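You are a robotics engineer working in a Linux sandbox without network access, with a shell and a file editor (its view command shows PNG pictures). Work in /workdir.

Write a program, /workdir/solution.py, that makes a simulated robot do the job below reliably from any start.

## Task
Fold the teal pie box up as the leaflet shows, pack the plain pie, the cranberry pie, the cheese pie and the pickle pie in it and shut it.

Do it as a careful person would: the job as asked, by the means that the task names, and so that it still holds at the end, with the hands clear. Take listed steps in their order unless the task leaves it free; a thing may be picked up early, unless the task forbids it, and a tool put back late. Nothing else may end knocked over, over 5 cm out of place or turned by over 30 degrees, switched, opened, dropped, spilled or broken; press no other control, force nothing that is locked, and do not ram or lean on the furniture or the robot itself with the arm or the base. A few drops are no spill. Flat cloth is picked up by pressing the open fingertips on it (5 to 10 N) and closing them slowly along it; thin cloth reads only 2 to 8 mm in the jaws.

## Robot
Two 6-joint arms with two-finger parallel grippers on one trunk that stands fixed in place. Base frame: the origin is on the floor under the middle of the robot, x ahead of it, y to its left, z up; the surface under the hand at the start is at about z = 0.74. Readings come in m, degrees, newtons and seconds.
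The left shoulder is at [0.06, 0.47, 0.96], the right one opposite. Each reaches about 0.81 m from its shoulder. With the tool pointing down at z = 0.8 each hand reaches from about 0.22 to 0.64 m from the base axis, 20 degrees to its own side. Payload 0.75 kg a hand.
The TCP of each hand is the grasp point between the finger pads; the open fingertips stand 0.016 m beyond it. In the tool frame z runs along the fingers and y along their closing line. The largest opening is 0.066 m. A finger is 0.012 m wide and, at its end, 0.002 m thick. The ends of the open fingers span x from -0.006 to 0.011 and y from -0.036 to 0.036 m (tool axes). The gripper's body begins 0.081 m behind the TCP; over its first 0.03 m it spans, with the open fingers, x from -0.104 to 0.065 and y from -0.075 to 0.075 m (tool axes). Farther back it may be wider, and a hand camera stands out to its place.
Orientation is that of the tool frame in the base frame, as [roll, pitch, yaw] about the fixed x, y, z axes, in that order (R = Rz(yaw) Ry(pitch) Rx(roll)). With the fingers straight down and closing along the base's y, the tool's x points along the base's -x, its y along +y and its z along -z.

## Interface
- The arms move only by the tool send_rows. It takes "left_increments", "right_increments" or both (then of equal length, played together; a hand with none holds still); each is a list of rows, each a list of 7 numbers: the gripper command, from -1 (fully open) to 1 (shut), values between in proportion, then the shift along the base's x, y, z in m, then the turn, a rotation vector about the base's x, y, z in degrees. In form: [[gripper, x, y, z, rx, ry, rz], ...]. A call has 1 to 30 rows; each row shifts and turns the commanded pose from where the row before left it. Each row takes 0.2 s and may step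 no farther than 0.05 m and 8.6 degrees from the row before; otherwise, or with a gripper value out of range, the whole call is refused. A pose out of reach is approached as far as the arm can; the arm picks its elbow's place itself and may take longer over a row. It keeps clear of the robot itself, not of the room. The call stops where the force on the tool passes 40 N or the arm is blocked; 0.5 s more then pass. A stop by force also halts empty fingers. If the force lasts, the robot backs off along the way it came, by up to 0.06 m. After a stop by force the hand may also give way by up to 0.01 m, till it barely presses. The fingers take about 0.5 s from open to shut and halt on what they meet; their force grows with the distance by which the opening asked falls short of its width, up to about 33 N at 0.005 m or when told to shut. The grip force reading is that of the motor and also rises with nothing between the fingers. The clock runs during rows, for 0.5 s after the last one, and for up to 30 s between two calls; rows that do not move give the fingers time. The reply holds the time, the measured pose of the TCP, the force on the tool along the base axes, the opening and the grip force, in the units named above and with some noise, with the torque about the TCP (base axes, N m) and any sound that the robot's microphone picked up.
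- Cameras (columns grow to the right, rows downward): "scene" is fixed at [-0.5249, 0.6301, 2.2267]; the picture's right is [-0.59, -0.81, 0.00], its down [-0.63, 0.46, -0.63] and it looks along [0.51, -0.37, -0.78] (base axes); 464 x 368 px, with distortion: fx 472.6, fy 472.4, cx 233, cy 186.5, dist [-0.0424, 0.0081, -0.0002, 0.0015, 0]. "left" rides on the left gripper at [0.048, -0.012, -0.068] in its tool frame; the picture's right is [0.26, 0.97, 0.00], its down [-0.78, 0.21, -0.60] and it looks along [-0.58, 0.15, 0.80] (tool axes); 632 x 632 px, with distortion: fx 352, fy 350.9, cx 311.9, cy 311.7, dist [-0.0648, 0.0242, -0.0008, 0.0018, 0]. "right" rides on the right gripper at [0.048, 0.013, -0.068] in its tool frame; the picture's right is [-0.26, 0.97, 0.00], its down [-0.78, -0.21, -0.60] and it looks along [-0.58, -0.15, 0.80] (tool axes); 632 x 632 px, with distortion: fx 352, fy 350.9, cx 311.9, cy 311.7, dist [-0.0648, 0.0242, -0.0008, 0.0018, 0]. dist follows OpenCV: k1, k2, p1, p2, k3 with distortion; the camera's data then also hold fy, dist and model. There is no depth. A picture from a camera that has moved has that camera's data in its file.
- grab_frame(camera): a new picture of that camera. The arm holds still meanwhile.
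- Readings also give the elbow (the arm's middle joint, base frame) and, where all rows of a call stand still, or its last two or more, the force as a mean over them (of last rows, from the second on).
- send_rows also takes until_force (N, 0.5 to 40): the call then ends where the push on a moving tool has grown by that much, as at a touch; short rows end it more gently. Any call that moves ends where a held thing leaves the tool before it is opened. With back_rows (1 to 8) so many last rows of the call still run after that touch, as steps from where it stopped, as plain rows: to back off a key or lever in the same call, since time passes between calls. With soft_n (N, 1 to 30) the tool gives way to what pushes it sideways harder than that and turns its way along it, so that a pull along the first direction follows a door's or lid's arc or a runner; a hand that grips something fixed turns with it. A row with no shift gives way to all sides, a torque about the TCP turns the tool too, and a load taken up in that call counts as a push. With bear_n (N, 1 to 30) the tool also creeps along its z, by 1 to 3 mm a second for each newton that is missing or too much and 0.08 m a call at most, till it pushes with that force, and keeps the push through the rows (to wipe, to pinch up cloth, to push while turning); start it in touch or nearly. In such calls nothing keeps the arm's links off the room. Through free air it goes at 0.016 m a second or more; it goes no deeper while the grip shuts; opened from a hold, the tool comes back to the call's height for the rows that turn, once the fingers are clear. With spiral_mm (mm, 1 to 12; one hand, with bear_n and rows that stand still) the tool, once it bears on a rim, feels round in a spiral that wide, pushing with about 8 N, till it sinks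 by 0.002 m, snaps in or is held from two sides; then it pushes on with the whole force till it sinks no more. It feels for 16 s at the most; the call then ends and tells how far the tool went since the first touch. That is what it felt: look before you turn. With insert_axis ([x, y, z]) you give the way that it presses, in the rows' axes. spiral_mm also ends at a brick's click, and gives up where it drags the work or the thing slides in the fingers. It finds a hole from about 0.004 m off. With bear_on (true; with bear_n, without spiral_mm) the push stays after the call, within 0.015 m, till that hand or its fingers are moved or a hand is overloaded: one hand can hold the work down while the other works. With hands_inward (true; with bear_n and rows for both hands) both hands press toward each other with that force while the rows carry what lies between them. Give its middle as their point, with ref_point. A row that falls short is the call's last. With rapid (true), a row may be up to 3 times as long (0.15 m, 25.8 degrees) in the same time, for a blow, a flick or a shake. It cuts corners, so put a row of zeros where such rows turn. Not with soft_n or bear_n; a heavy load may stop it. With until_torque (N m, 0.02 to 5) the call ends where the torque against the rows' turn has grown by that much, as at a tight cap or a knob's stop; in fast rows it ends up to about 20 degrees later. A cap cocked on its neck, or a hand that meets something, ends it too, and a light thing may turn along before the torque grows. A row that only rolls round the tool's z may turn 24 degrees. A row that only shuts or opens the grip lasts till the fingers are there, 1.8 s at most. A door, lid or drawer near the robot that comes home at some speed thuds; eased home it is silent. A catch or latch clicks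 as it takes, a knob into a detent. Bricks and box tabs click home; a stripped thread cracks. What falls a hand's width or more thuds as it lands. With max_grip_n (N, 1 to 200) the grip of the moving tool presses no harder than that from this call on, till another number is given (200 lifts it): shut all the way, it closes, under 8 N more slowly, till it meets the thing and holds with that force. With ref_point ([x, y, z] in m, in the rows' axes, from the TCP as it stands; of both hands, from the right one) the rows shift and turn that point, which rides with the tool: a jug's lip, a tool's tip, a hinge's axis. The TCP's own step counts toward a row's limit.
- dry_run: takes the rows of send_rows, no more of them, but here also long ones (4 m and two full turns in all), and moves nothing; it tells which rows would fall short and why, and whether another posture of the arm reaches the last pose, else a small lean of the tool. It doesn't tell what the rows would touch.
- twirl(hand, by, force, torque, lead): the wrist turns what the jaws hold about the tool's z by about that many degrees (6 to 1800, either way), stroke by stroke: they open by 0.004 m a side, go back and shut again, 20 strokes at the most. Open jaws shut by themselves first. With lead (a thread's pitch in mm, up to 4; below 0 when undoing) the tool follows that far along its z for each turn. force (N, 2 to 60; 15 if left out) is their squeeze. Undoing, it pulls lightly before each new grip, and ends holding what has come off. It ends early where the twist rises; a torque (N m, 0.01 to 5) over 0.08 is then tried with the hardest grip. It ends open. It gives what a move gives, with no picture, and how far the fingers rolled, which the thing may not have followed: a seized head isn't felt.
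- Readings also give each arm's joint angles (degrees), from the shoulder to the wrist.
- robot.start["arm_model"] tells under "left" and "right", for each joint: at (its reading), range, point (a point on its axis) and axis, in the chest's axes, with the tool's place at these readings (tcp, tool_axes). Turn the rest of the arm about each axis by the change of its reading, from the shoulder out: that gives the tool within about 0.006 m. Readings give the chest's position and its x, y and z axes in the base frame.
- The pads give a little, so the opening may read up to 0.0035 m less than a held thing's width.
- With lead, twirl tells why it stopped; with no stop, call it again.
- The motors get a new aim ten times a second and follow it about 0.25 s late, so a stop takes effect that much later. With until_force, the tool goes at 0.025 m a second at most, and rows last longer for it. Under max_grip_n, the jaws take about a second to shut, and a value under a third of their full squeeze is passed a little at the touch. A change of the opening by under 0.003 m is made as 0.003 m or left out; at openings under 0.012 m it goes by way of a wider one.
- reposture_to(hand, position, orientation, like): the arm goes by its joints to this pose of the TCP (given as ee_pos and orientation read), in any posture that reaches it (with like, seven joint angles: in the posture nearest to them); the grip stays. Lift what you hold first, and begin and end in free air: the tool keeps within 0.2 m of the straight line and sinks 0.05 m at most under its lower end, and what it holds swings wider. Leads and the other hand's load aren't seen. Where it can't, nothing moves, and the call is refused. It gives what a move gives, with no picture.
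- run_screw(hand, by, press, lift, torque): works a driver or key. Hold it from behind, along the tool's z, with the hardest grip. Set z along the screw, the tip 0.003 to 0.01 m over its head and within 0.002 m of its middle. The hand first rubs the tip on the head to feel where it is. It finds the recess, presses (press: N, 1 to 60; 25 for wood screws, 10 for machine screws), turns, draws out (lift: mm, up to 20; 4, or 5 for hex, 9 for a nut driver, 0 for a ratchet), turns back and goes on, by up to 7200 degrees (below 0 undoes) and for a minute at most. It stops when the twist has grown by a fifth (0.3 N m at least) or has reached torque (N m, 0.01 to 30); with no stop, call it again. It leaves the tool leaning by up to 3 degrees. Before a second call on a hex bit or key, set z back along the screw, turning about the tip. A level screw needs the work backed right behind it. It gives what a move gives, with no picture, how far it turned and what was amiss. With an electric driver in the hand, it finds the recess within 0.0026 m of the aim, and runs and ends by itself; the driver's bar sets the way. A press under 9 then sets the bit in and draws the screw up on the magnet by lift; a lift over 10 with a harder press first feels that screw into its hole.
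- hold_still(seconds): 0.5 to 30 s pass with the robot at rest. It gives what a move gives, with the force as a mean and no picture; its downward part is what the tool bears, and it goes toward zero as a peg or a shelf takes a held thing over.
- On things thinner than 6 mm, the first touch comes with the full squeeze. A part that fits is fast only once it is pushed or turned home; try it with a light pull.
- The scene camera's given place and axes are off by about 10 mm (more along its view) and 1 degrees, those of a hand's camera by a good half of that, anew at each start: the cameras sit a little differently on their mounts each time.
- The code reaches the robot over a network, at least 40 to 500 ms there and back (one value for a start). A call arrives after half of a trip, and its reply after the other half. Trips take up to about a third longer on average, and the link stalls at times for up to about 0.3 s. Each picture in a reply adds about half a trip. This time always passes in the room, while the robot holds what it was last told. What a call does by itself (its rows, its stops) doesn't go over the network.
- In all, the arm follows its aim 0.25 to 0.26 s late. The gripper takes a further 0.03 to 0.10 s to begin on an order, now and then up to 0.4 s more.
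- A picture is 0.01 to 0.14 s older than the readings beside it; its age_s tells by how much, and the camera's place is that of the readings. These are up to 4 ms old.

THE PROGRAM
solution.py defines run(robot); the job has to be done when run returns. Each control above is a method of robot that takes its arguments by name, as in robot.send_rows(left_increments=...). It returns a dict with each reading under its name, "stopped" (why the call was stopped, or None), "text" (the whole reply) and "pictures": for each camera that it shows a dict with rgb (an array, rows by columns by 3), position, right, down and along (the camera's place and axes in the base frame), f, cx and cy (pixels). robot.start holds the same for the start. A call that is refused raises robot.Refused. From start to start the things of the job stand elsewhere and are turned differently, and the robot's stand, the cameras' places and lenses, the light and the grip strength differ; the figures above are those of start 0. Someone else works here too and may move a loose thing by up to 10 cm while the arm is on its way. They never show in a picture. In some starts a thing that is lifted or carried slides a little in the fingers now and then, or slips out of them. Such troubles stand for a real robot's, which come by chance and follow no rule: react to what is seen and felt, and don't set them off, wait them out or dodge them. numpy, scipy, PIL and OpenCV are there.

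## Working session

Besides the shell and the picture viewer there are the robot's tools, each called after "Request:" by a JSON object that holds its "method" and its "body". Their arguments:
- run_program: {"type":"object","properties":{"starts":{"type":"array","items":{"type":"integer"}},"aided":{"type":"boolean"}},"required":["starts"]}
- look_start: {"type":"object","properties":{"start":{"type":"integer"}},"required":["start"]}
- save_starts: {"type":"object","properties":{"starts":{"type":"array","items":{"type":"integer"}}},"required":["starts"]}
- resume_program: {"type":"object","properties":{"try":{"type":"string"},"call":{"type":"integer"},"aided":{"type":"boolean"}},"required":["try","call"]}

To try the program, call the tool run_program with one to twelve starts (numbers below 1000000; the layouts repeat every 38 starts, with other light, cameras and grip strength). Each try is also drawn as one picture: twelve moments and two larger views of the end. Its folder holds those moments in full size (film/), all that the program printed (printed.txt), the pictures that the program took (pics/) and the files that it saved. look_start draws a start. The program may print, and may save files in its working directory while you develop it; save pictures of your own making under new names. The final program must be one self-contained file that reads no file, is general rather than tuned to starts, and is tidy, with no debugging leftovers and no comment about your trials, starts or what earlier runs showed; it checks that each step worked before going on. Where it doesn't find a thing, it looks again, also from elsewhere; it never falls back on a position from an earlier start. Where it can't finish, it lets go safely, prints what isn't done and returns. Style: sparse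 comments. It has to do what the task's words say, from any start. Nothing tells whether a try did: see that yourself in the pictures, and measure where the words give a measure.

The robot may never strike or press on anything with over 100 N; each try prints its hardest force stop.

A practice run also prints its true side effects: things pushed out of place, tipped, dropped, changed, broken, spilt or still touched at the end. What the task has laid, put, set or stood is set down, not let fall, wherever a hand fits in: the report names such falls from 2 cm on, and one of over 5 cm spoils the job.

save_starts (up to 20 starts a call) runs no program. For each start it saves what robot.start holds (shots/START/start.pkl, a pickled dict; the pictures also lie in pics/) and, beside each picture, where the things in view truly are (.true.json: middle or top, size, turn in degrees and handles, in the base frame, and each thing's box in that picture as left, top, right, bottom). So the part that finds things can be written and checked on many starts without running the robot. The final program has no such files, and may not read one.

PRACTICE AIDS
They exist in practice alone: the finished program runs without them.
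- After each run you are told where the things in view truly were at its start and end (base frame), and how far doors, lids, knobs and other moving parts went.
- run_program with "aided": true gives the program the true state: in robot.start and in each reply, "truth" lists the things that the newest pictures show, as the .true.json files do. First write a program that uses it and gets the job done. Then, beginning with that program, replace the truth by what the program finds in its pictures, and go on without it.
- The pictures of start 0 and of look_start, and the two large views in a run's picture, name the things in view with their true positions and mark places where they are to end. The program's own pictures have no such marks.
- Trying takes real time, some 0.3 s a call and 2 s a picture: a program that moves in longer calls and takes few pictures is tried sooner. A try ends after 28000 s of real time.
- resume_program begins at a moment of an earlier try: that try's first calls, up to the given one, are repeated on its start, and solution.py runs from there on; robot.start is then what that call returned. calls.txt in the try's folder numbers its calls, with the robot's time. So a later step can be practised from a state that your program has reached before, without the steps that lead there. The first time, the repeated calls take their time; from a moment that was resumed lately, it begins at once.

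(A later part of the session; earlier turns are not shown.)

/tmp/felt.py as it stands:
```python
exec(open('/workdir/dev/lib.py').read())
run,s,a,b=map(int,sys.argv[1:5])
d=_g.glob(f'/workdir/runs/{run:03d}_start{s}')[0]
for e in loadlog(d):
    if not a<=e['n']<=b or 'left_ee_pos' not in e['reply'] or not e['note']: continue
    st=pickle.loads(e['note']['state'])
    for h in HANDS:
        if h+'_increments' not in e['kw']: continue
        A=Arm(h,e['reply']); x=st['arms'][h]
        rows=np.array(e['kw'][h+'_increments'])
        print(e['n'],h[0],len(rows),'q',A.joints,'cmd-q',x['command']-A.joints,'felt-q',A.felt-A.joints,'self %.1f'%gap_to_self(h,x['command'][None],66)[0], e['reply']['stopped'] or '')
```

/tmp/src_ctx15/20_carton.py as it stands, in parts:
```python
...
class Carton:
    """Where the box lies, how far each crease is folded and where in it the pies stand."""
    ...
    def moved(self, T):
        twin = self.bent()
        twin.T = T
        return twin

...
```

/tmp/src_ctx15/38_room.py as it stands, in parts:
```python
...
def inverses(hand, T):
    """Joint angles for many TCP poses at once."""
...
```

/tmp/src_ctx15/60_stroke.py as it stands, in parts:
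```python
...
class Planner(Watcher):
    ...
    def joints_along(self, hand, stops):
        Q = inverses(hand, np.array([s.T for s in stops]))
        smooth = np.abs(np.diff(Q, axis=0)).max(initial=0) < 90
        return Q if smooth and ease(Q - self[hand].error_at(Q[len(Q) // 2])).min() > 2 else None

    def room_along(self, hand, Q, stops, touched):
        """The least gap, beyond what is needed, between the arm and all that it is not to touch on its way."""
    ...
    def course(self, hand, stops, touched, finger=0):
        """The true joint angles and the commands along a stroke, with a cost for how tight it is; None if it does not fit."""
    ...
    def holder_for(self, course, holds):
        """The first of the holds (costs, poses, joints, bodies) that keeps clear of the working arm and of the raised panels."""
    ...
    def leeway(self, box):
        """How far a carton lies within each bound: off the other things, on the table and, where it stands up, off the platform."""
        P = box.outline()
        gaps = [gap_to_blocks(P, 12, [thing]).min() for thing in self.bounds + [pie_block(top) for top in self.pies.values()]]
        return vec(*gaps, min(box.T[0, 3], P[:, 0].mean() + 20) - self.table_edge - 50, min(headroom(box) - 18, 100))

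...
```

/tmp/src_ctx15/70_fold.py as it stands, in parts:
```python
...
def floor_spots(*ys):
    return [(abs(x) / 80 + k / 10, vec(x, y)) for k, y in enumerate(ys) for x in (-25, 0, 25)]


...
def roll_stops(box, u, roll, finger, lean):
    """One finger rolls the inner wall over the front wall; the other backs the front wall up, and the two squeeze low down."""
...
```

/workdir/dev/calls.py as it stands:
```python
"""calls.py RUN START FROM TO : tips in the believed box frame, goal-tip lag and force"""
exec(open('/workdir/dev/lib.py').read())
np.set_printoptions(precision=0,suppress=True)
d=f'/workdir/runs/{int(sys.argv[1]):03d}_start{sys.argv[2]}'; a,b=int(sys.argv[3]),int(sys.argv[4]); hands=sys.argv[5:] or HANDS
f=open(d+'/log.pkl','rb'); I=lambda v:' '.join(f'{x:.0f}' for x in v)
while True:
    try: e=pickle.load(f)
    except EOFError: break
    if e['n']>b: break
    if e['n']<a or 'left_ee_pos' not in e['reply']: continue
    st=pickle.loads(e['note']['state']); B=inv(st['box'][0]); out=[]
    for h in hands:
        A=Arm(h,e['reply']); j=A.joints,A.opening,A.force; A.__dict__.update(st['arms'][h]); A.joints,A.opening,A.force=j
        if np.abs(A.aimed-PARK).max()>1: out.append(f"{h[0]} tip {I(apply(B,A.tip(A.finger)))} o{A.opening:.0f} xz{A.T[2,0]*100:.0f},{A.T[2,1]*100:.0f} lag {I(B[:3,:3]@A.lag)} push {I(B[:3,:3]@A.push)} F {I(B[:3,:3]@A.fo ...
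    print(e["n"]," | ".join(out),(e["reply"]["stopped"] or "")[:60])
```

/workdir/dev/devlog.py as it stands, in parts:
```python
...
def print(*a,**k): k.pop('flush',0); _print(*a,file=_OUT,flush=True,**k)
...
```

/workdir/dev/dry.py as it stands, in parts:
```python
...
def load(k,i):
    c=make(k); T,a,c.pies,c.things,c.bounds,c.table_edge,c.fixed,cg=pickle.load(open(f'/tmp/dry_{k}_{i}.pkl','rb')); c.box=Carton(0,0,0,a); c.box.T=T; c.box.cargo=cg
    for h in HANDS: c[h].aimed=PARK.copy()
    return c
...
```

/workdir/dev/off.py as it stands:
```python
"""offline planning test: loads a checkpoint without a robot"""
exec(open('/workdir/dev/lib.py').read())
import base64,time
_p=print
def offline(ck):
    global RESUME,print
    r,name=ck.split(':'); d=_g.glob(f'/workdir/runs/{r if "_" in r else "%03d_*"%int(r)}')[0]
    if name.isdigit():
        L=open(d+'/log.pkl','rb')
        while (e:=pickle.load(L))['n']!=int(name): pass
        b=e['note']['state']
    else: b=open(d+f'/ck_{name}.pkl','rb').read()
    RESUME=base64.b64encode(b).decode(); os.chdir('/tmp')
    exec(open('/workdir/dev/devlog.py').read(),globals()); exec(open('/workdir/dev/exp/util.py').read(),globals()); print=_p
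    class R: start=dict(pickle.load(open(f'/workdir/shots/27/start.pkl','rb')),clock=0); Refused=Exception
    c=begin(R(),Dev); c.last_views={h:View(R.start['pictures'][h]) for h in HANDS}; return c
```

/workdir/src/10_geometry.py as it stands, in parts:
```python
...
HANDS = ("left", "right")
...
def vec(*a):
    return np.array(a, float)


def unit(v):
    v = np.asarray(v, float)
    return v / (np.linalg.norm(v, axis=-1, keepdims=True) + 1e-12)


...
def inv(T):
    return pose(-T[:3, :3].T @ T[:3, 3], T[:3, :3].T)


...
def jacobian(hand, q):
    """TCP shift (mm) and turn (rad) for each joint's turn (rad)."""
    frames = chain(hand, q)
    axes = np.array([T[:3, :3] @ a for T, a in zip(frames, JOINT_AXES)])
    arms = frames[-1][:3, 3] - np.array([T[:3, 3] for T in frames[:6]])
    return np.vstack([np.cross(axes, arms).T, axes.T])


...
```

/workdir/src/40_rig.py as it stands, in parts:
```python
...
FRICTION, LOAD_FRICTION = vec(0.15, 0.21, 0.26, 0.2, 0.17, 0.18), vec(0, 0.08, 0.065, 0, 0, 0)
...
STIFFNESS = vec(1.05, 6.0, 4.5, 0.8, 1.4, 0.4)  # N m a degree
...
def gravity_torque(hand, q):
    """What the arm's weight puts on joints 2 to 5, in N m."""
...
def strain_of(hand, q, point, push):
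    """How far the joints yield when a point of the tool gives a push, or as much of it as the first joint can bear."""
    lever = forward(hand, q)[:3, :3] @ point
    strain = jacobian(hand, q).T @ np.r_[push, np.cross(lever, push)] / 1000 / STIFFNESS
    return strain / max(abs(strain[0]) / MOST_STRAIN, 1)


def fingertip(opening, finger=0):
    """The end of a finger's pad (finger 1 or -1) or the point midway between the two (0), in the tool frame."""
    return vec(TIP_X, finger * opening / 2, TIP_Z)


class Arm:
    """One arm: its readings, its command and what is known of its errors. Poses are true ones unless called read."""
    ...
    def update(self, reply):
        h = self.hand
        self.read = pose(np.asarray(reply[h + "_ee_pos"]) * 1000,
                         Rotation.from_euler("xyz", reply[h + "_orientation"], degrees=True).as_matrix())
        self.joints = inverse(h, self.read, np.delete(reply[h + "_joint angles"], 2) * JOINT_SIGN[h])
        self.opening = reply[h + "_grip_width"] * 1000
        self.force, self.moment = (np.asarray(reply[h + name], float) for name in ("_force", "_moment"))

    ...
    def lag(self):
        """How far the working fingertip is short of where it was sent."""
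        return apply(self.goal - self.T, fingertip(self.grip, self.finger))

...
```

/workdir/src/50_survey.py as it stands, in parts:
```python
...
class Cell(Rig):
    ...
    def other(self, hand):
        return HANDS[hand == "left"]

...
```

```bash
cd /workdir; python3 dev/p.py 81 136 50 330 | cut -c1-200; python3 dev/calls.py 81 136 136 146; python3 dev/calls.py 81 136 176 185
```

```text
#### 081_start136
52 == the side- wall is not up
52 SLIDE to [290,120] 159
53 PLAN 0.37 l+0 at [-1,44,19]
61 SEE l [329,148] 161 || box=329,147,160
61 SLIDE to [335,240] 161
62 PLAN 0.36 l+0 at [-2,44,19]
71 SEE l [334,209] 161 || box=335,206,161
71 PLAN 2.01 l-1 at [-120,55,20] hold [7,83]
88 drive True lag -2,0,-2 side-=32 box=330,204,162
94 SEE l [328,205] 162 side-=12/11 fear-=0/0 bear-=-0/0
94 PLAN 2.33 l-1 at [-121,48,23] hold [11,78]
116 peak side-=144 fear-=-20 bear-=-20 box=329,201,162 lag 3,-2,-5
120 SEE l [323,200] 162 side-=92/93 fear-=-35/-35 bear-=-34/-36 || box=327,201,162
120 == the side+ wall is not up
120 SLIDE to [350,120] 148
122 PLAN 0.31 l+0 at [-85,27,38]
133 SEE l [346,119] 148 || side-=92 box=350,118,148
133 PLAN 2.29 l+1 at [121,-10,19] hold [-10,0]
140 moved r [-1.7 -3.7] -0.3
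142 moved l [-1.1 4.5] 0.0 box=349,117,148
145 ! stopped in row 3 (left hand): the force on the tool passed its limit at 42 N 
145 RECOVER Astray: stopped in row 3 (left hand): the force on the tool passed its limit at 42 N 
155 SEE l [349,116] 148 side+=-0/0 fear+=1/0 bear+=0/0 || box=350,116,148
155 PLAN 2.97 l+1 at [121,-10,19] hold [-10,0]
163 moved l [0.4 4.4] -0.6 box=349,114,148
174 drive True lag -2,0,3 side+=34 box=349,112,147
180 SEE l [348,113] 148 side+=12/12 fear+=1/0 bear+=1/0
180 PLAN 2.18 l+1 at [122,-71,25] hold [-10,0]
184 ! stopped in row 2 (left hand): the force on the tool passed its limit at 45 N 
184 RECOVER Astray: stopped in row 2 (left hand): the force on the tool passed its limit at 45 N 
192 SEE l [347,112] 148 side+=13/12 fear+=1/0 bear+=0/0 || box=348,111,147
192 PLAN 3.97 l+1 at [121,-9,22] hold [-13,52]
199 ! stopped in row 2 (left hand): the force on the tool passed its limit at 40 N 
199 RECOVER Astray: stopped in row 2 (left hand): the force on the tool passed its limit at 40 N 
207 SEE l [347,111] 148 side+=12/12 fear+=1/0 bear+=-0/0 || box=348,110,147
207 PLAN 4.15 l-1 at [126,-62,29] hold [-10,-25]
220 ! stopped in row 2 (left hand): the force on the tool passed its limit at 44 N 
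220 RECOVER Astray: stopped in row 2 (left hand): the force on the tool passed its limit at 44 N 
232 SEE l [346,109] 148 side+=12/12 fear+=1/0 bear+=0/0 || box=347,108,147
232 PLAN 4.66 l+1 at [121,-9,23] hold [-12,52]
239 ! stopped in row 2 (left hand): the force on the tool passed its limit at 41 N 
239 RECOVER Astray: stopped in row 2 (left hand): the force on the tool passed its limit at 41 N 
247 SEE l [345,107] 148 side+=12/12 fear+=1/0 bear+=0/0 || box=346,106,147
247 PLAN 4.96 l-1 at [126,-62,28] hold [-10,-25]
260 ! stopped in row 2 (left hand): the force on the tool passed its limit at 50 N 
260 RECOVER Astray: stopped in row 2 (left hand): the force on the tool passed its limit at 50 N 
270 SEE l [344,104] 148 side+=12/12 fear+=1/0 bear+=-0/0 || box=345,104,147
270 PLAN 5.04 l-1 at [121,-3,24] hold [-16,51]
280 ! stopped in row 1 (left hand): the force on the tool passed its limit at 40 N 
280 RECOVER Astray: stopped in row 1 (left hand): the force on the tool passed its limit at 40 N 
291 SEE l [344,103] 148 side+=12/12 fear+=1/0 bear+=0/0 || box=345,103,147
291 PLAN 5.17 l+1 at [121,-76,17] hold [-10,-25]
316 peak side+=147 fear+=-29 bear+=-29 box=343,100,147 lag 0,0,-2
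321 SEE l [344,100] 148 side+=91/92 fear+=-32/-32 bear+=-31/-32 || box=343,99,147
321 == the fear+ ear is not in
321 PLAN 1.22 l+1 at [104,-125,33] hold [-1,88]
136 l tip 122 3 43 o44 xz63,-23 lag -0 -0 2 push 0 0 0 F 0 0 -1 | r tip -11 -6 52 o66 xz-46,1 lag 1 2 -2 push 0 0 0 F 0 8 1 
137 l tip 122 3 43 o44 xz63,-23 lag -0 -0 2 push 0 0 0 F -1 -1 -0 | r tip -11 -0 44 o66 xz-44,-0 lag 1 -4 6 push 0 0 0 F 0 -2 2 
138 l tip 122 3 43 o44 xz63,-23 lag -0 -0 2 push 0 0 0 F 0 -1 -0 | r tip -10 -8 56 o66 xz-46,-0 lag 1 4 -6 push 0 0 0 F -1 9 1 
139 l tip 122 3 43 o44 xz63,-23 lag -0 -0 2 push 0 0 0 F 0 0 -1 | r tip -9 -3 49 o66 xz-45,0 lag -1 -1 1 push 0 0 0 F 1 -12 -3 
141 l tip 124 8 43 o44 xz63,-23 lag 0 -0 1 push 0 0 0 F 1 -1 -0 | r tip -9 -3 6 o66 xz-45,0 lag -0 -1 -1 push 0 0 -22 F 2 -11 18 
143 l tip 140 3 5 o44 xz63,-23 lag -1 1 -1 push 0 0 -3 F 8 -5 20 | r tip -8 -8 6 o66 xz-45,0 lag -0 -1 -1 push 0 0 -22 F 3 -19 26 
144 l tip 140 3 5 o45 xz64,-20 lag -7 1 -2 push -1 0 -2 F 19 -8 27 | r tip -9 -8 6 o66 xz-45,0 lag -0 -1 -1 push 1 -0 -22 F 1 -12 26 
145 l tip 132 2 5 o44 xz64,-22 lag 0 1 -2 push -16 0 -2 F -1 -0 1 | r tip -9 -8 6 o66 xz-45,0 lag 0 -1 -1 push 8 -0 -22 F 1 -1 3 stopped in row 3 (left hand): the force on the tool passed i
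146 l tip 150 -28 40 o44 xz64,-20 lag -8 -2 2 push 0 0 0 F -3 0 -5 | r tip -9 -7 6 o66 xz-45,0 lag 0 -1 1 push 0 0 -22 F 1 -6 21 
176 l tip 155 -25 79 o44 xz63,-24 lag -0 -1 1 push 0 0 0 F -4 1 -4 | r tip -12 -5 5 o66 xz-44,0 lag 2 -4 -1 push 0 0 -22 F -1 -1 27 
177 l tip 124 -135 56 o66 xz40,-73 lag -0 -0 1 push 0 0 0 F 3 2 2 | r tip -12 -5 5 o66 xz-44,0 lag 2 -4 -1 push 0 0 -22 F -0 -4 28 
179 l tip 155 -120 57 o66 xz-16,-74 lag 1 -1 -1 push 0 0 0 F -3 -3 -4 | r tip -12 -5 5 o66 xz-44,0 lag 2 -4 -1 push 0 0 -22 F 0 -3 28 
181 l tip 151 -60 32 o44 xz45,-49 lag -0 0 0 push 0 0 0 F -1 -0 3 | r tip -12 -6 5 o66 xz-44,0 lag 2 -4 -1 push 0 0 -22 F 1 -3 28 
183 l tip 139 -58 4 o44 xz46,-49 lag -4 -2 -1 push 0 0 -3 F 13 -5 21 | r tip -12 -6 5 o66 xz-44,0 lag 3 -4 -0 push 0 0 -22 F 2 -5 27 
184 l tip 139 -58 5 o44 xz47,-47 lag -11 -2 -1 push -2 0 -3 F 4 -2 9 | r tip -12 -6 6 o66 xz-44,0 lag 2 -4 -1 push 1 -0 -22 F 0 -1 4 stopped in row 2 (left hand): the force on the tool passed i
185 l tip 160 -84 40 o44 xz47,-47 lag -0 1 2 push 0 0 0 F -3 -1 -4 | r tip -12 -5 6 o66 xz-44,0 lag -0 -1 0 push 0 0 -22 F 1 -15 22 
```

```bash
cd /workdir; python3 /tmp/felt.py 81 136 141 145 | grep " l "; python3 /tmp/felt.py 81 136 181 184| grep " l "; python3 /tmp/felt.py 81 136 196 199| grep " l ";  python3 /tmp/felt.py 81 136 216 220| grep " l "; python3 /tmp/felt.py 81 121 143 147| grep " l "; python3 dev/p.py 81 121 120 200 | cut -c1-150; python3 dev/calls.py 81 121 143 147;  cat dev/calls.py
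```

```text
143 l 12 q [-34.79  28.15 137.08 -89.32  38.01  -3.83] cmd-q [-0.21  0.09 -0.48 -0.3  -0.67  1.03] felt-q [-0.13  0.3  -0.51 -0.41 -0.57  0.98] self 13.8 
144 l 3 q [-34.66  28.29 136.16 -86.64  38.21  -6.91] cmd-q [-0.15  0.32 -1.27 -1.57 -0.81  2.08] felt-q [ 0.16  0.21 -1.34 -1.31 -0.81  1.36] self 21.4 
145 l 4 q [-34.55  28.63 135.53 -88.    38.15  -5.86] cmd-q [ 1.88 -2.03 -2.61 -3.02 -1.3   1.04] felt-q [-0.2  -0.45 -0.01  0.1   0.12 -0.05] self 46.1 stopped in row 3 (left hand): the force on the tool passed its limit at 42 N (the readings are from after the stop); the commanded pose is now the measured one
181 l 14 q [ -26.91   15.92  150.54 -106.87   34.17   26.77] cmd-q [-0.16 -0.16  0.16 -0.08 -0.07 -0.43] felt-q [ 0.01 -0.24  0.01  0.03 -0.07 -0.23] self 8.6 
183 l 7 q [ -27.87   24.01  147.28 -113.95   35.78   34.  ] cmd-q [ 0.26  0.48 -1.15  0.59  0.06  0.15] felt-q [-0.31  0.14 -0.88 -0.69 -0.11  0.66] self 24.6 
184 l 2 q [ -27.59   24.04  146.81 -112.11   35.6    31.17] cmd-q [-0.01  0.73 -2.39 -0.01 -0.48  0.99] felt-q [-0.25 -0.18 -0.29 -0.18  0.    0.34] self 32.9 stopped in row 2 (left hand): the force on the tool passed its limit at 45 N (the readings are from after the stop); the commanded pose is now the measured one
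196 l 14 q [-36.38  20.06 139.92 -83.99  37.36   2.64] cmd-q [-0.01 -0.88  0.13 -0.78  0.01  0.66] felt-q [ 0.03 -0.6  -0.21 -0.07  0.08  0.02] self 10.5 
198 l 7 q [-36.54  27.19 137.09 -89.76  37.19   9.46] cmd-q [-0.45  0.34 -0.73 -0.89 -0.42  0.92] felt-q [-0.08  0.26 -0.8  -0.8  -0.53  0.57] self 19.3 
199 l 2 q [-36.2   27.55 136.26 -87.23  37.71   5.97] cmd-q [-0.06  0.37 -1.68 -2.   -1.03  2.44] felt-q [-0.06 -0.44 -0.2  -0.07  0.03  0.33] self 29.1 stopped in row 2 (left hand): the force on the tool passed its limit at 40 N (the readings are from after the stop); the commanded pose is now the measured one
217 l 14 q [ -29.51   15.03  151.97 -110.12   33.91 -140.76] cmd-q [-0.26 -0.82  0.02 -0.39 -0.12 -0.28] felt-q [ 0.18 -0.44 -0.19 -0.12  0.07  0.06] self 8.8 
219 l 7 q [ -29.69   22.72  148.12 -114.87   35.22 -135.3 ] cmd-q [-0.43  0.49 -1.03 -0.58  0.18  0.71] felt-q [-0.48  0.31 -1.04 -0.73 -0.09  0.77] self 9.5 
220 l 2 q [ -29.24   22.74  147.66 -112.73   35.21 -137.97] cmd-q [-0.85  0.75 -2.19 -1.36 -0.55  1.47] felt-q [ 0.05 -0.24 -0.32 -0.2   0.01  0.36] self 9.6 stopped in row 2 (left hand): the force on the tool passed its limit at 44 N (the readings are from after the stop); the commanded pose is now the measured one
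144 l 14 q [-54.29  27.16 121.48 -97.2   26.47 150.9 ] cmd-q [-0.2  -0.95 -0.47 -0.09 -0.2  -0.35] felt-q [ 0.07 -0.8  -0.35 -0.1   0.06  0.19] self 11.1 
146 l 7 q [ -53.6    32.72  119.81 -104.86   27.91  159.23] cmd-q [-0.39  0.68 -1.31 -0.74 -0.81  0.89] felt-q [ 0.02  0.6  -0.99 -0.79 -0.54  0.81] self 10.1 
147 l 2 q [ -53.19   33.06  118.97 -102.31   28.39  156.6 ] cmd-q [ 0.83  0.74 -1.82 -0.8  -1.32  1.47] felt-q [ 0.08 -0.63 -0.1  -0.03  0.06 -0.33] self 23.1 stopped in row 2 (left hand): the force on the tool passed its limit at 41 N (the readings are from after the stop); the commanded pose is now the measured one
#### 081_start121
132 drive True lag 2,1,2 side-=35 box=369,36,-9
136 SEE l [375,37] -8 side-=11/11 fear-=1/0 bear-=-0/0 || box=368,36,-9
136 PLAN 3.95 l-1 at [-112,3,23] hold [10,-53]
147 ! stopped in row 2 (left hand): the force on the tool passed its limit at 41 N 
147 RECOVER Astray: stopped in row 2 (left hand): the force on the tool passed its limit at 41 N 
156 SEE l [375,37] -8 side-=11/11 fear-=1/nan bear-=-0/0 || box=369,36,-8
156 PLAN 4.71 l-1 at [-112,3,22] hold [10,-53]
163 ! stopped in row 2 (left hand): the force on the tool passed its limit at 40 N 
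163 RECOVER Astray: stopped in row 2 (left hand): the force on the tool passed its limit at 40 N 
172 SEE l [375,37] -8 side-=11/11 fear-=1/nan bear-=-0/0
172 SLIDE to [375,180] -16
173 PLAN 0.38 l+0 at [86,36,37]
183 SEE l [371,178] -16 || box=369,176,-16
183 SLIDE to [335,180] 24
184 PLAN 0.26 l+0 at [87,27,38]
193 SEE l [333,179] 23 || side+=88 box=329,179,23
193 PLAN 3.73 r+1 at [-120,-66,22] hold [15,-23]
144 l tip -86 -8 48 o62 xz-63,23 lag 0 -1 0 push 0 0 0 F -0 -0 -1 | r tip 9 -47 5 o66 xz31,0 lag 1 2 -0 push 0 0 -22 F 3 4 21 
146 l tip -142 3 5 o63 xz-64,22 lag 1 -3 -4 push 0 0 -3 F -11 19 25 | r tip 7 -46 5 o66 xz30,0 lag 1 2 -0 push 0 0 -22 F 3 6 26 
147 l tip -140 2 6 o62 xz-64,21 lag 7 -2 -5 push 2 -0 -3 F 1 -2 0 | r tip 6 -45 5 o66 xz30,0 lag 1 1 -0 push -1 0 -22 F -1 -3 5 stopped in row 2 (left hand): the force on the tool passed i
"""calls.py RUN START FROM TO : tips in the believed box frame, goal-tip lag and force"""
exec(open('/workdir/dev/lib.py').read())
np.set_printoptions(precision=0,suppress=True)
d=f'/workdir/runs/{int(sys.argv[1]):03d}_start{sys.argv[2]}'; a,b=int(sys.argv[3]),int(sys.argv[4]); hands=sys.argv[5:] or HANDS
f=open(d+'/log.pkl','rb'); I=lambda v:' '.join(f'{x:.0f}' for x in v)
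while True:
    try: e=pickle.load(f)
    except EOFError: break
    if e['n']>b: break
    if e['n']<a or 'left_ee_pos' not in e['reply']: continue
    st=pickle.loads(e['note']['state']); B=inv(st['box'][0]); out=[]
    for h in hands:
        A=Arm(h,e['reply']); j=A.joints,A.opening,A.force; A.__dict__.update(st['arms'][h]); A.joints,A.opening,A.force=j
        if np.abs(A.aimed-PARK).max()>1: out.append(f"{h[0]} tip {I(apply(B,A.tip(A.finger)))} o{A.opening:.0f} xz{A.T[2,0]*100:.0f},{A.T[2,1]*100:.0f} lag {I(B[:3,:3]@A.lag)} push {I(B[:3,:3]@A.push)} F {I(B[:3,:3]@A.force)}")
    print(e["n"]," | ".join(out),(e["reply"]["stopped"] or "")[:60])
```

```bash
cd /workdir; cat > /tmp/r138b.py <<'E'
exec(open('/workdir/dev/off.py').read())
c=offline('081_start138:291')
here=c.box
from collections import Counter
def why(c,hand):
    out=Counter(); best=None
    for u,roll,finger,lean in product((0,-20,20),range(-40,41,10),(1,-1),(22,12)):
        stops=roll_stops(c.box,u,roll,finger,lean)
        Q=inverses(hand,np.array([s.T for s in stops])); E=np.minimum(Q-vec(-175,-104,24,-150,15,-170),vec(175,70,178,150,126,170)-Q)
        if c.joints_along(hand,stops) is None:
            k=np.unravel_index(E.argmin(),E.shape); out['j%d@%d'%(k[1]+1,k[0])]+=1
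            if best is None or E.min()>best[0]: best=(round(E.min(),1),u,roll,finger,lean,k,len(stops))
            continue
        if c.room_along(hand,Q,stops,["front","ridge","inner"])<0: out['room']+=1; continue
        co=c.course(hand,stops,["front","ridge","inner"],finger)
        if not co: out['told']+=1; continue
        holds=c.holds(c.other(hand),floor_spots(50,25,75))
        out['ok' if len(holds[0]) and c.holder_for(co,holds)[1] is not None else 'hold%d'%len(holds[0])]+=1
    return dict(out),best
for p in [(325,120,8),(329,120,7),(380,140,0),(345,140,-16),(350,140,16),(365,140,24),(350,180,0)]:
    c.box=here.moved(Carton(*p).T)
    print(p,c.leeway(c.box).min())
    for h in HANDS: print('   ',h,why(c,h))
E
python3 /tmp/r138b.py
```

```text
(325, 120, 8) 2.377268033749644
    left ({'j3@0': 108}, (np.float64(-12.8), 20, 40, -1, 12, (np.int64(0), np.int64(2)), 22))
    right ({'j6@1': 3, 'room': 26, 'j5@1': 12, 'ok': 3, 'j3@19': 16, 'j3@15': 4, 'j3@13': 3, 'j3@14': 3, 'j3@12': 2, 'j3@5': 5, 'j3@6': 2, 'j2@19': 12, 'j3@4': 3, 'j3@16': 6, 'j3@10': 1, 'j3@11': 2, 'j3@9': 2, 'j3@8': 1, 'j3@3': 2}, (np.float64(1.6), 20, -40, 1, 22, (np.int64(1), np.int64(5)), 22))
(329, 120, 7) 0.8439362417325214
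    left ({'j3@0': 106, 'j2@18': 2}, (np.float64(-12.8), 20, 40, -1, 12, (np.int64(0), np.int64(2)), 22))
    right ({'j6@1': 3, 'room': 26, 'j5@1': 12, 'ok': 3, 'j3@19': 16, 'j3@15': 4, 'j3@13': 3, 'j3@14': 3, 'j3@12': 2, 'j3@6': 1, 'j3@7': 2, 'j2@19': 12, 'j3@5': 4, 'j3@4': 3, 'j3@16': 6, 'j3@11': 3, 'j3@9': 2, 'j3@8': 1, 'j3@3': 2}, (np.float64(2.6), 20, -40, 1, 22, (np.int64(1), np.int64(5)), 22))
(380, 140, 0) 7.2015756873184245
    left ({'j3@0': 86, 'j2@1': 12, 'j2@17': 4, 'room': 2, 'j2@19': 4}, (np.float64(1.8), 0, -40, -1, 12, (np.int64(1), np.int64(1)), 22))
    right ({'j2@19': 17, 'j3@19': 24, 'j3@16': 10, 'j3@15': 6, 'j3@14': 4, 'j3@11': 1, 'j3@12': 3, 'j3@5': 9, 'j3@6': 2, 'j3@4': 7, 'j3@3': 6, 'room': 3, 'j3@13': 6, 'j3@8': 3, 'j3@9': 4, 'j3@7': 1, 'j3@0': 2}, (np.float64(2.7), -20, -40, 1, 22, (np.int64(19), np.int64(1)), 22))
(345, 140, -16) 0.32505459458587005
    left ({'room': 26, 'j5@19': 20, 'j2@1': 1, 'hold13': 3, 'j3@0': 56, 'j2@17': 2}, (np.float64(3.8), 0, -20, 1, 22, (np.int64(19), np.int64(4)), 22))
    right ({'j2@19': 18, 'j3@19': 60, 'j3@16': 15, 'j3@14': 4, 'j3@15': 7, 'j3@12': 1, 'j3@13': 2, 'j3@11': 1}, (np.float64(-12.8), 20, 40, -1, 12, (np.int64(11), np.int64(2)), 22))
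(350, 140, 16) 14.103485423859183
    left ({'j3@0': 108}, (np.float64(-12.8), 20, 40, -1, 12, (np.int64(0), np.int64(2)), 22))
    right ({'j5@0': 5, 'j5@1': 16, 'room': 8, 'j2@19': 6, 'j3@19': 14, 'j3@16': 4, 'j3@14': 3, 'j3@15': 3, 'j3@13': 4, 'j3@6': 1, 'j3@7': 2, 'j3@5': 5, 'j3@3': 5, 'j3@4': 4, 'j3@0': 21, 'j6@1': 1, 'j3@12': 1, 'j3@8': 1, 'j3@11': 2, 'j2@1': 1, 'j3@10': 1}, (np.float64(2.9), 0, -40, 1, 12, (np.int64(1), np.int64(4)), 22))
(365, 140, 24) 2.185809498272441
    left ({'j3@0': 108}, (np.float64(-12.8), 20, 40, -1, 12, (np.int64(0), np.int64(2)), 22))
    right ({'j4@1': 6, 'j5@1': 13, 'j6@1': 4, 'j2@19': 3, 'j3@19': 12, 'j3@13': 2, 'j3@7': 2, 'j3@14': 3, 'j3@11': 2, 'j3@4': 4, 'j3@3': 3, 'j3@0': 39, 'j6@2': 1, 'room': 4, 'j3@15': 3, 'j3@16': 2, 'j3@5': 2, 'ok': 1, 'j3@6': 1, 'j3@10': 1}, (np.float64(2.5), 0, -30, 1, 12, (np.int64(1), np.int64(4)), 22))
(350, 180, 0) 46.04985887807867
    left ({'room': 36, 'j3@0': 61, 'hold0': 8, 'j2@1': 3}, (np.float64(1.6), 20, -20, -1, 22, (np.int64(1), np.int64(1)), 22))
    right ({'j2@19': 12, 'j3@19': 16, 'j3@16': 13, 'j3@14': 8, 'j3@15': 7, 'j3@12': 5, 'j3@13': 5, 'j3@7': 1, 'j3@8': 2, 'j3@5': 10, 'j3@10': 2, 'j3@4': 11, 'j3@3': 7, 'j3@2': 2, 'j3@11': 3, 'j3@6': 2, 'j3@0': 2}, (np.float64(-12.8), 20, 40, -1, 12, (np.int64(0), np.int64(2)), 22))
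```

```bash
cd /workdir; cat > /tmp/wedge.py <<'E'
exec(open('/workdir/dev/lib.py').read())
rows=[]
for d in sorted(_g.glob('/workdir/runs/07[679]_*')+_g.glob('/workdir/runs/08[01]_*')):
    f=open(d+'/log.pkl','rb'); L=[]
    while True:
        try: e=pickle.load(f)
        except EOFError: break
        if 'left_ee_pos' in e['reply'] and e['note']: e['reply'].pop('pictures',None); L.append(e)
    for i,e in enumerate(L[:-4]):
        st=pickle.loads(e['note']['state'])
        for h in HANDS:
            a=st['arms'][h]
            if np.allclose(a['push'],[0,0,-3]) and a['finger'] and not e['reply']['stopped']:
                A=Arm(h,e['reply']); j=A.joints,A.opening,A.force; A.__dict__.update(a); A.joints,A.opening,A.force=j
                nxt=pickle.loads(L[i+1]['note']['state'])['arms'][h]['push']
                if np.linalg.norm(nxt[:2])<1e-6: continue
                way=unit(nxt*[1,1,0]); pt=fingertip(A.grip,A.finger)
                C=np.zeros((3,3))
                S=[strain_of(h,A.joints,pt,e_) for e_ in np.eye(3)]
                C=np.array([[1000*np.radians(a_@(b_*STIFFNESS)) for a_ in S] for b_ in S])
                F=np.linalg.solve(C,way)
                Jm=jacobian(h,A.joints)
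                fr=(FRICTION+LOAD_FRICTION*np.abs(np.r_[0,gravity_torque(h,A.joints),0]))*STIFFNESS
                M=np.linalg.inv(Jm.T)[:3]*1000
                mx=[max(np.linalg.norm(x['reply'][h+'_force']),40*(h in (x['reply']['stopped'] or '') and 'force' in x['reply']['stopped'])) for x in L[i+1:i+4]]
                rows.append((os.path.basename(d),e['n'],h[0],A.force[2],np.linalg.norm(A.force),A.lag[2],C[2,2],way@C@way,-F[2]/(F@way),np.linalg.norm(M*fr),A.joints[2],max(mx)))
pickle.dump(rows,open('/tmp/wedge.pkl','wb'))
a=np.array([r[3:] for r in rows]); print(len(a))
print('Fz |F| lagz Czz Cxx ratio fric q3 max')
for r in sorted(rows,key=lambda r:-r[-1])[:45]: print(r[:3],np.array(r[3:]))
ok=a[a[:,-1]<36]; print(len(ok)); print(np.percentile(ok,[5,25,50,75,95,100],axis=0))
E
python3 /tmp/wedge.py
```

```text
318
Fz |F| lagz Czz Cxx ratio fric q3 max
('081_start136', 278, 'l') [ 20.8   24.57  -1.77   0.49   1.71   1.13  15.75 133.15  40.15]
('079_start60', 152, 'l') [ 21.8   24.82  -1.31   0.53   1.74   1.09  15.91 137.68  40.  ]
('079_start60', 198, 'l') [ 23.8   29.24  -1.     0.48   1.47   1.28  16.74 147.62  40.  ]
('079_start60', 215, 'l') [ 23.1   27.91  -0.99   0.48   1.48   1.28  16.79 147.93  40.  ]
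('079_start60', 233, 'l') [ 20.7   24.7   -1.11   0.48   1.49   1.28  16.73 147.46  40.  ]
('080_start98', 172, 'l') [ 16.3   19.61   0.49   0.48   1.47   1.26  16.72 147.39  40.  ]
('080_start98', 188, 'l') [ 17.    21.32   0.21   0.48   1.47   1.27  16.72 147.34  40.  ]
('080_start98', 209, 'l') [ 14.3   17.99   0.07   0.49   1.47   1.27  16.7  147.09  40.  ]
('081_start121', 146, 'l') [ 25.    33.06  -4.27   0.99   3.28   1.3   16.74 119.81  40.  ]
('081_start121', 162, 'l') [ 27.4   36.75  -3.83   0.99   3.28   1.3   16.74 119.78  40.  ]
('081_start136', 143, 'l') [ 20.5   22.57  -1.28   0.53   1.72   1.08  15.89 137.08  40.  ]
('081_start136', 183, 'l') [ 20.8   25.22  -1.12   0.48   1.48   1.27  16.71 147.28  40.  ]
('081_start136', 198, 'l') [ 22.    25.84  -1.33   0.53   1.71   1.11  15.93 137.09  40.  ]
('081_start136', 219, 'l') [ 25.5   31.09  -0.8    0.47   1.45   1.31  16.67 148.12  40.  ]
('081_start136', 238, 'l') [ 22.1   26.58  -0.71   0.53   1.72   1.12  15.95 137.21  40.  ]
('081_start136', 259, 'l') [ 18.3   22.93  -1.11   0.48   1.46   1.32  16.71 148.24  40.  ]
('079_start60', 254, 'l') [ 16.3   19.62  -0.94   0.49   1.5    1.11  16.11 142.18  33.66]
('079_start45', 139, 'l') [ 23.4   30.8   -4.23   0.97   3.22   1.31  16.66 121.07  30.42]
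('077_start11', 143, 'r') [ 7.1   7.59 -1.13  1.11  2.84  0.69 28.91 62.25 29.58]
('077_start11', 159, 'r') [ 8.    8.85 -1.43  1.3   3.06  0.83 21.83 83.5  28.45]
('081_start121', 122, 'l') [ 15.2   18.34  -1.28   0.82   2.7    1.29  16.2  130.4   27.81]
('077_start29', 145, 'r') [ 8.7   9.44 -0.57  1.31  3.32  0.88 24.3  75.03 27.57]
('081_start136', 164, 'l') [ 19.4   21.48  -1.41   0.54   1.73   1.09  15.91 136.86  26.99]
('079_start46', 203, 'r') [18.3  21.31 -2.09  0.95  2.74  1.01 19.37 93.43 26.94]
('079_start45', 116, 'l') [ 18.9   22.36  -1.5    0.81   2.69   1.29  16.19 130.95  26.76]
('079_start60', 176, 'l') [  9.6   10.59  -1.2    0.39   1.56   1.06  15.51 132.23  26.74]
('079_start43', 71, 'l') [ 8.5   9.32 -0.89  1.34  2.24 -0.62 30.63 58.9  26.69]
('077_start29', 340, 'l') [ 17.5   19.52  -1.49   0.39   2.12   0.41  16.08 113.63  26.63]
('081_start142', 177, 'r') [10.3  12.13 -1.94  1.36  2.47  0.76 22.13 82.22 26.5 ]
('081_start142', 146, 'r') [ 9.    9.08 -1.58  1.43  2.87  0.81 25.21 72.26 26.12]
('076_start7', 78, 'l') [ 8.8   9.65 -0.43  1.01  1.69 -0.65 25.14 70.45 26.07]
('076_start4', 87, 'l') [ 8.3   8.35 -0.23  1.23  1.71 -0.67 24.3  72.65 26.03]
('080_start54', 73, 'l') [12.3  15.36 -2.44  1.17  1.89 -0.63 28.94 61.9  25.97]
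('080_start51', 49, 'l') [ 5.7   5.79 -0.89  1.07  2.05 -0.66 26.   67.96 25.94]
('080_start93', 57, 'l') [ 8.6   8.92 -3.25  1.37  3.15 -0.75 25.01 71.24 25.75]
('077_start34', 144, 'r') [ 4.9   6.07 -1.39  1.03  2.62  0.96 19.65 92.42 25.6 ]
('077_start18', 401, 'l') [ 12.9   15.09  -2.53   0.7    3.24   0.54  17.07 110.2   25.29]
('076_start6', 172, 'l') [12.4  12.45 -1.6   1.16  1.38 -0.58 31.89 56.91 25.04]
('076_start25', 152, 'r') [ 6.4   9.92 -1.41  1.42  3.08  0.8  27.32 67.02 25.02]
('080_start52', 131, 'r') [ 2.8   4.76 -0.25  1.23  2.78  0.78 24.66 72.8  24.98]
('081_start136', 78, 'l') [11.   12.19 -1.41  1.18  2.08 -0.72 23.41 75.49 24.98]
('081_start142', 131, 'r') [ 7.4   7.63 -1.5   1.42  3.17  0.8  25.46 71.76 24.95]
('080_start44', 191, 'l') [12.4  17.06 -2.63  1.37  1.55 -0.61 27.9  64.39 24.78]
('080_start55', 140, 'r') [ 4.6   4.64 -0.24  1.53  2.58  0.72 25.04 73.24 24.75]
('076_start6', 199, 'l') [11.2  11.93 -1.88  1.27  1.61 -0.65 24.42 72.73 24.66]
302
[[  3.3    4.65  -2.93   0.39   1.73  -1.05  15.91  58.88   9.83]
 [  6.8    7.99  -1.61   0.82   2.14  -0.67  18.01  71.16  13.  ]
 [  8.8    9.9   -1.05   1.1    2.8    0.38  22.37  80.18  19.08]
 [ 11.    12.18  -0.38   1.29   3.22   0.82  25.14  98.93  22.5 ]
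 [ 14.69  18.34   0.34   1.51   4.67   1.01  31.44 119.7   26.03]
 [ 23.4   30.8    2.04   1.82   7.18   1.31  44.68 142.18  33.66]]
```

```bash
cd /workdir; cat dev/exp/util.py; ls dev/exp; tail -5 dev/exp/$(ls -t dev/exp | head -2 | tail -1); sed -n 1,200p dev/devlog.py; grep -n "def outline" -A8 src/20_carton.py; grep -n "def jacobian" -A8 src/10_geometry.py
```

```text
import time as _t, traceback as _tb
def lagof(c,h): return inv(c.box.T)[:3,:3]@c[h].lag
I=lambda v:np.round(v).astype(int).tolist()
def desc(c,plan):
    if plan is None: return print('no plan')
    s=plan.stops(c.box); T=inv(c.box.T)@s[1].T; Q=c.joints_along(plan.hand,s); hold=plan.hold
    print(f'PLAN {plan.cost:.2f} {plan.hand[0]}{plan.finger:+d} at {I(T[:3,3])} z {I(T[:3,2]*100)} y {I(T[:3,1]*100)} ease {-1 if Q is None else ease(Q).min():.0f}', '' if hold is None or isinstance(hold,Plan) else f'hold {I(hold[:2,3])}')
def truths(c):
    t=c.robot.truth; return {k:t[n]['now'] for k,n in TNAME.items() if n in t and t[n]['n']==c.robot.n}
class Dev(Job):
    verbose=False
    def say(c,*a): print(c.robot.n,*a,flush=True)
    def inspect(c,hand,doubts,least=1):
        n=c.robot.n; c.robot.tag=('inspect',doubts)
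        try: super().inspect(hand,doubts,least)
        finally: c.robot.tag=None
        t=truths(c); a=c.box.angles
        c.say('SEE',hand[0],I(c.box.T[:2,3]),round(c.box.yaw),' '.join(f'{k}={a[k]:.0f}/{t.get(k,np.nan):.0f}'+'!'*int(abs(a[k]-t.get(k,a[k]))>4.5) for k in CREASES if k in doubts and k not in c.fixed or abs(a[k]-t.get(k,a[k]))>4.5),'||',tangles(c,doubts))
    def observe(c,hand,view=None):
        T=c.box.T; c.robot.tag=('observe',)
        try: super().observe(hand,view)
        finally: c.robot.tag=None
        d=inv(T)@c.box.T
        if np.linalg.norm(d[:2,3])>4 or abs(d[1,0])>0.035: c.say('  moved',hand[0],d[:2,3],round(atan(d[1,0],d[0,0]),1),tangles(c))
    def pause(c,s):
        if s:
            h=next((h for h in HANDS if h in c.holding),None) or 'left'; w=c.other(h); c.look('scene'); c.say('  peak',tangles(c),'lag',lagof(c,w))
        super().pause(s)
    def drive(c,hand,stops,**k):
        ok=super().drive(hand,stops,**k)
        if not ok or k.get('follow'): c.look('scene'); c.say('  drive',ok,'lag',lagof(c,hand),tangles(c))
        return ok
    def take_up(c,plan): print(c.robot.n,end=' '); desc(c,plan); super().take_up(plan)
    def recover(c,doubts): c.say('RECOVER',_tb.format_exc().splitlines()[-1][:150]); super().recover(doubts)
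    def slide_box(c,T): c.say('SLIDE to',I(T[:2,3]),round(atan(T[1,0],T[0,0]))); return super().slide_box(T)
    def work(c,what,*a):
        c.say('==',what); super().work(what,*a)
    def carry(c,plan,kind,slot):
        p=lambda:I(np.array(c.robot.truth[kind+' pie']['centre'])*1000) if kind+' pie' in c.robot.truth else None
        c.say('CARRY',kind,I(c.pies[kind]),p())
        try: super().carry(plan,kind,slot)
        except Astray as e: c.say('  astray',e); raise
def tr(c,cam,tag=''):
    c.look(cam); print(c.robot.n,tag,'||',tangles(c))
def job(robot,first=0,last=99):
    t0=_t.time(); c=begin(robot,Dev)
    for i,(name,step) in enumerate(c.steps()):
        if first<=i<=last:
            try: step()
            except Exception as e:
                c.say('FAILED',name,repr(e)); 
                if not isinstance(e,Trouble): print(*_tb.format_exc().splitlines()[-7:-1],sep='\n')
                break
            ckpt(c,f's{i}')
    else: c.say('DONE')
    c.withdraw(); c.look('scene'); _LAST.clear(); c.say('END',tangles(c),f'real {_t.time()-t0:.0f}')
    return c
calib.py
close54.py
e1.py
e2.py
e3.py
e4.py
e5.py
fric.py
full.py
guard.py
lock.py
lock2.py
look.py
mu.py
roll.py
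util.py
            c.look('scene'); t=truths(c); a=stops[0].box.angles if stops[0].box else {}
            c.say('   ',' '.join(f"{n[0]} {a.get(n,0):.0f}/{t.get(n,np.nan):.0f}" for n in ('front','ridge','inner')),'tip',I(apply(inv(c.box.T),c[hand].tip(c[hand].finger))),'lag',I(lagof(c,hand)),'push',I(c.box.T[:3,:3].T@c[hand].push),'o',round(c[hand].opening))
def run(robot):
    Dev.verbose=True
    job(robot,3,3)
import pickle as _pk, base64 as _b64
np.set_printoptions(precision=1, suppress=True, linewidth=200)
_OUT=open('dev.txt','a'); _print=print
def print(*a,**k): k.pop('flush',0); _print(*a,file=_OUT,flush=True,**k)
class Logged:
    def __init__(s, robot):
        s.robot, s.start, s.Refused, s.f, s.n, s.truth, s.note, s.tag = robot, robot.start, robot.Refused, open('log.pkl', 'wb'), 0, {}, None, None
        s.put('start', {}, robot.start)
    def put(s, name, kw, r):
        for t in r.get('truth', []) or []: s.truth[t['name'].replace('teal pie box ', '')] = dict(t, n=s.n)
        r = dict(r); r['pictures'] = {k: dict(c, rgb=cv2.imencode('.png', c['rgb'], [cv2.IMWRITE_PNG_COMPRESSION,1])[1].ravel()) for k, c in r.get('pictures', {}).items()}
        _pk.dump(dict(name=name, kw=kw, reply=r, n=s.n, tag=s.tag, note=s.note() if s.note else None), s.f); s.f.flush()
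    def __getattr__(s, name):
        def call(**kw):
            r = getattr(s.robot, name)(**kw); s.n += 1; s.put(name, kw, r)
            for l in r["text"].splitlines():
                if "out of reach" in l or not l.startswith(("left","right","clock","chest","taken","truth","stops so far")) and "stops so far" not in l: print(s.n,"!",l[:150])
            return r
        return call
def _state(c):
    d={k:v for k,v in c.__dict__.items() if k not in ('robot','arms','box','last_views')}
    d['arms']={h:dict(c[h].__dict__) for h in HANDS}; d['box']=None if c.box is None else (c.box.T,dict(c.box.angles)); d['n']=c.robot.n; d['truth']=c.robot.truth
    return d
def ckpt(c,name):
    _pk.dump(_state(c),open(f'ck_{name}.pkl','wb')); print(c.robot.n,'CKPT',name)
def begin(robot,cls=None):
    robot=Logged(robot); c=(cls or Cell)(robot)
    if RESUME:
        d=_pk.loads(_b64.b64decode(RESUME)); robot.n=d.pop('n'); robot.truth=d.pop('truth')
        for h,a in d.pop('arms').items(): c[h].__dict__.update(a)
        if 'left_ee_pos' in robot.start:
            if robot.start.get('clock',0)>0: [c[h].update(robot.start) for h in HANDS]
        T,ang=d.pop('box'); c.box=Carton(0,0,0,ang); c.box.T=T; d.pop('verbose',0); d.pop('fixtures',0); c.__dict__.update(d); [c.look(h) for h in HANDS if hasattr(robot.robot,"grab_frame") and not globals().get("QUICK")]
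    robot.note=lambda:dict(state=_pk.dumps(_state(c)),box=None if c.box is None else (c.box.T.copy(),dict(c.box.angles)),**{h:dict(errors=c[h].errors,mount=c[h].mount,aimed=c[h].aimed,command=c[h].command) for h in HANDS})
    return c
TNAME={'side-':'left side','side+':'right side','fear-':'left front ear','fear+':'right front ear','bear-':'left back ear','bear+':'right back ear','front':'front wall','ridge':'wall top','inner':'inner wall','back':'back wall','lid':'lid','wing-':'left lid wing','wing+':'right lid wing','flap':'lid flap'}
_LAST={}
def tangles(c,skip=()):
    """only what changed"""
    t=c.robot.truth; n=c.robot.n
    b=t.get('teal pie box'); now={k:round(t[v]['now']) for k,v in TNAME.items() if v in t and t[v]['n']==n}
    if b and b['n']==n: now['box']=f"{b['centre'][0]*1000:.0f},{b['centre'][1]*1000:.0f},{b['yaw']:.0f}{'/%d'%b['tilt'] if b['tilt'] else ''}"
    out=' '.join(f'{k}={v}' for k,v in now.items() if _LAST.get(k,0)!=v and k not in skip); _LAST.update(now); return out
FING={}
def show(c,tag,cam=None):
    if cam: c.look(cam)
    s=' | '.join(f"{h[0]} tip {apply(inv(c.box.T),c[h].tip(FING.get(h,0)))} lag {inv(c.box.T)[:3,:3]@apply(c[h].goal-c[h].T,Z*TIP_Z)} F {inv(c.box.T)[:3,:3]@c[h].force}" for h in HANDS if np.abs(c[h].aimed-PARK).max()>1)
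    print(c.robot.n,tag,s,'||',tangles(c) if cam else '')
107:    def outline(self):
108-        """Points along the edges of all panels."""
109-        F = np.array(list(self.frames().values()))[EDGE_OWNER[::3]]
110-        return np.einsum("nij,nj->ni", F[:, :3, :3], EDGE_POINTS[::3]) + F[:, :3, 3]
111-
112-    def point(self, name, x, y, z=0.0):
113-        return apply(self.frames()[name], vec(x, y, z))
114-
115-
130:def jacobian(hand, q):
131-    """TCP shift (mm) and turn (rad) for each joint's turn (rad)."""
132-    frames = chain(hand, q)
133-    axes = np.array([T[:3, :3] @ a for T, a in zip(frames, JOINT_AXES)])
134-    arms = frames[-1][:3, 3] - np.array([T[:3, 3] for T in frames[:6]])
135-    return np.vstack([np.cross(axes, arms).T, axes.T])
136-
137-
138-def inverse(hand, T, near=None):
```

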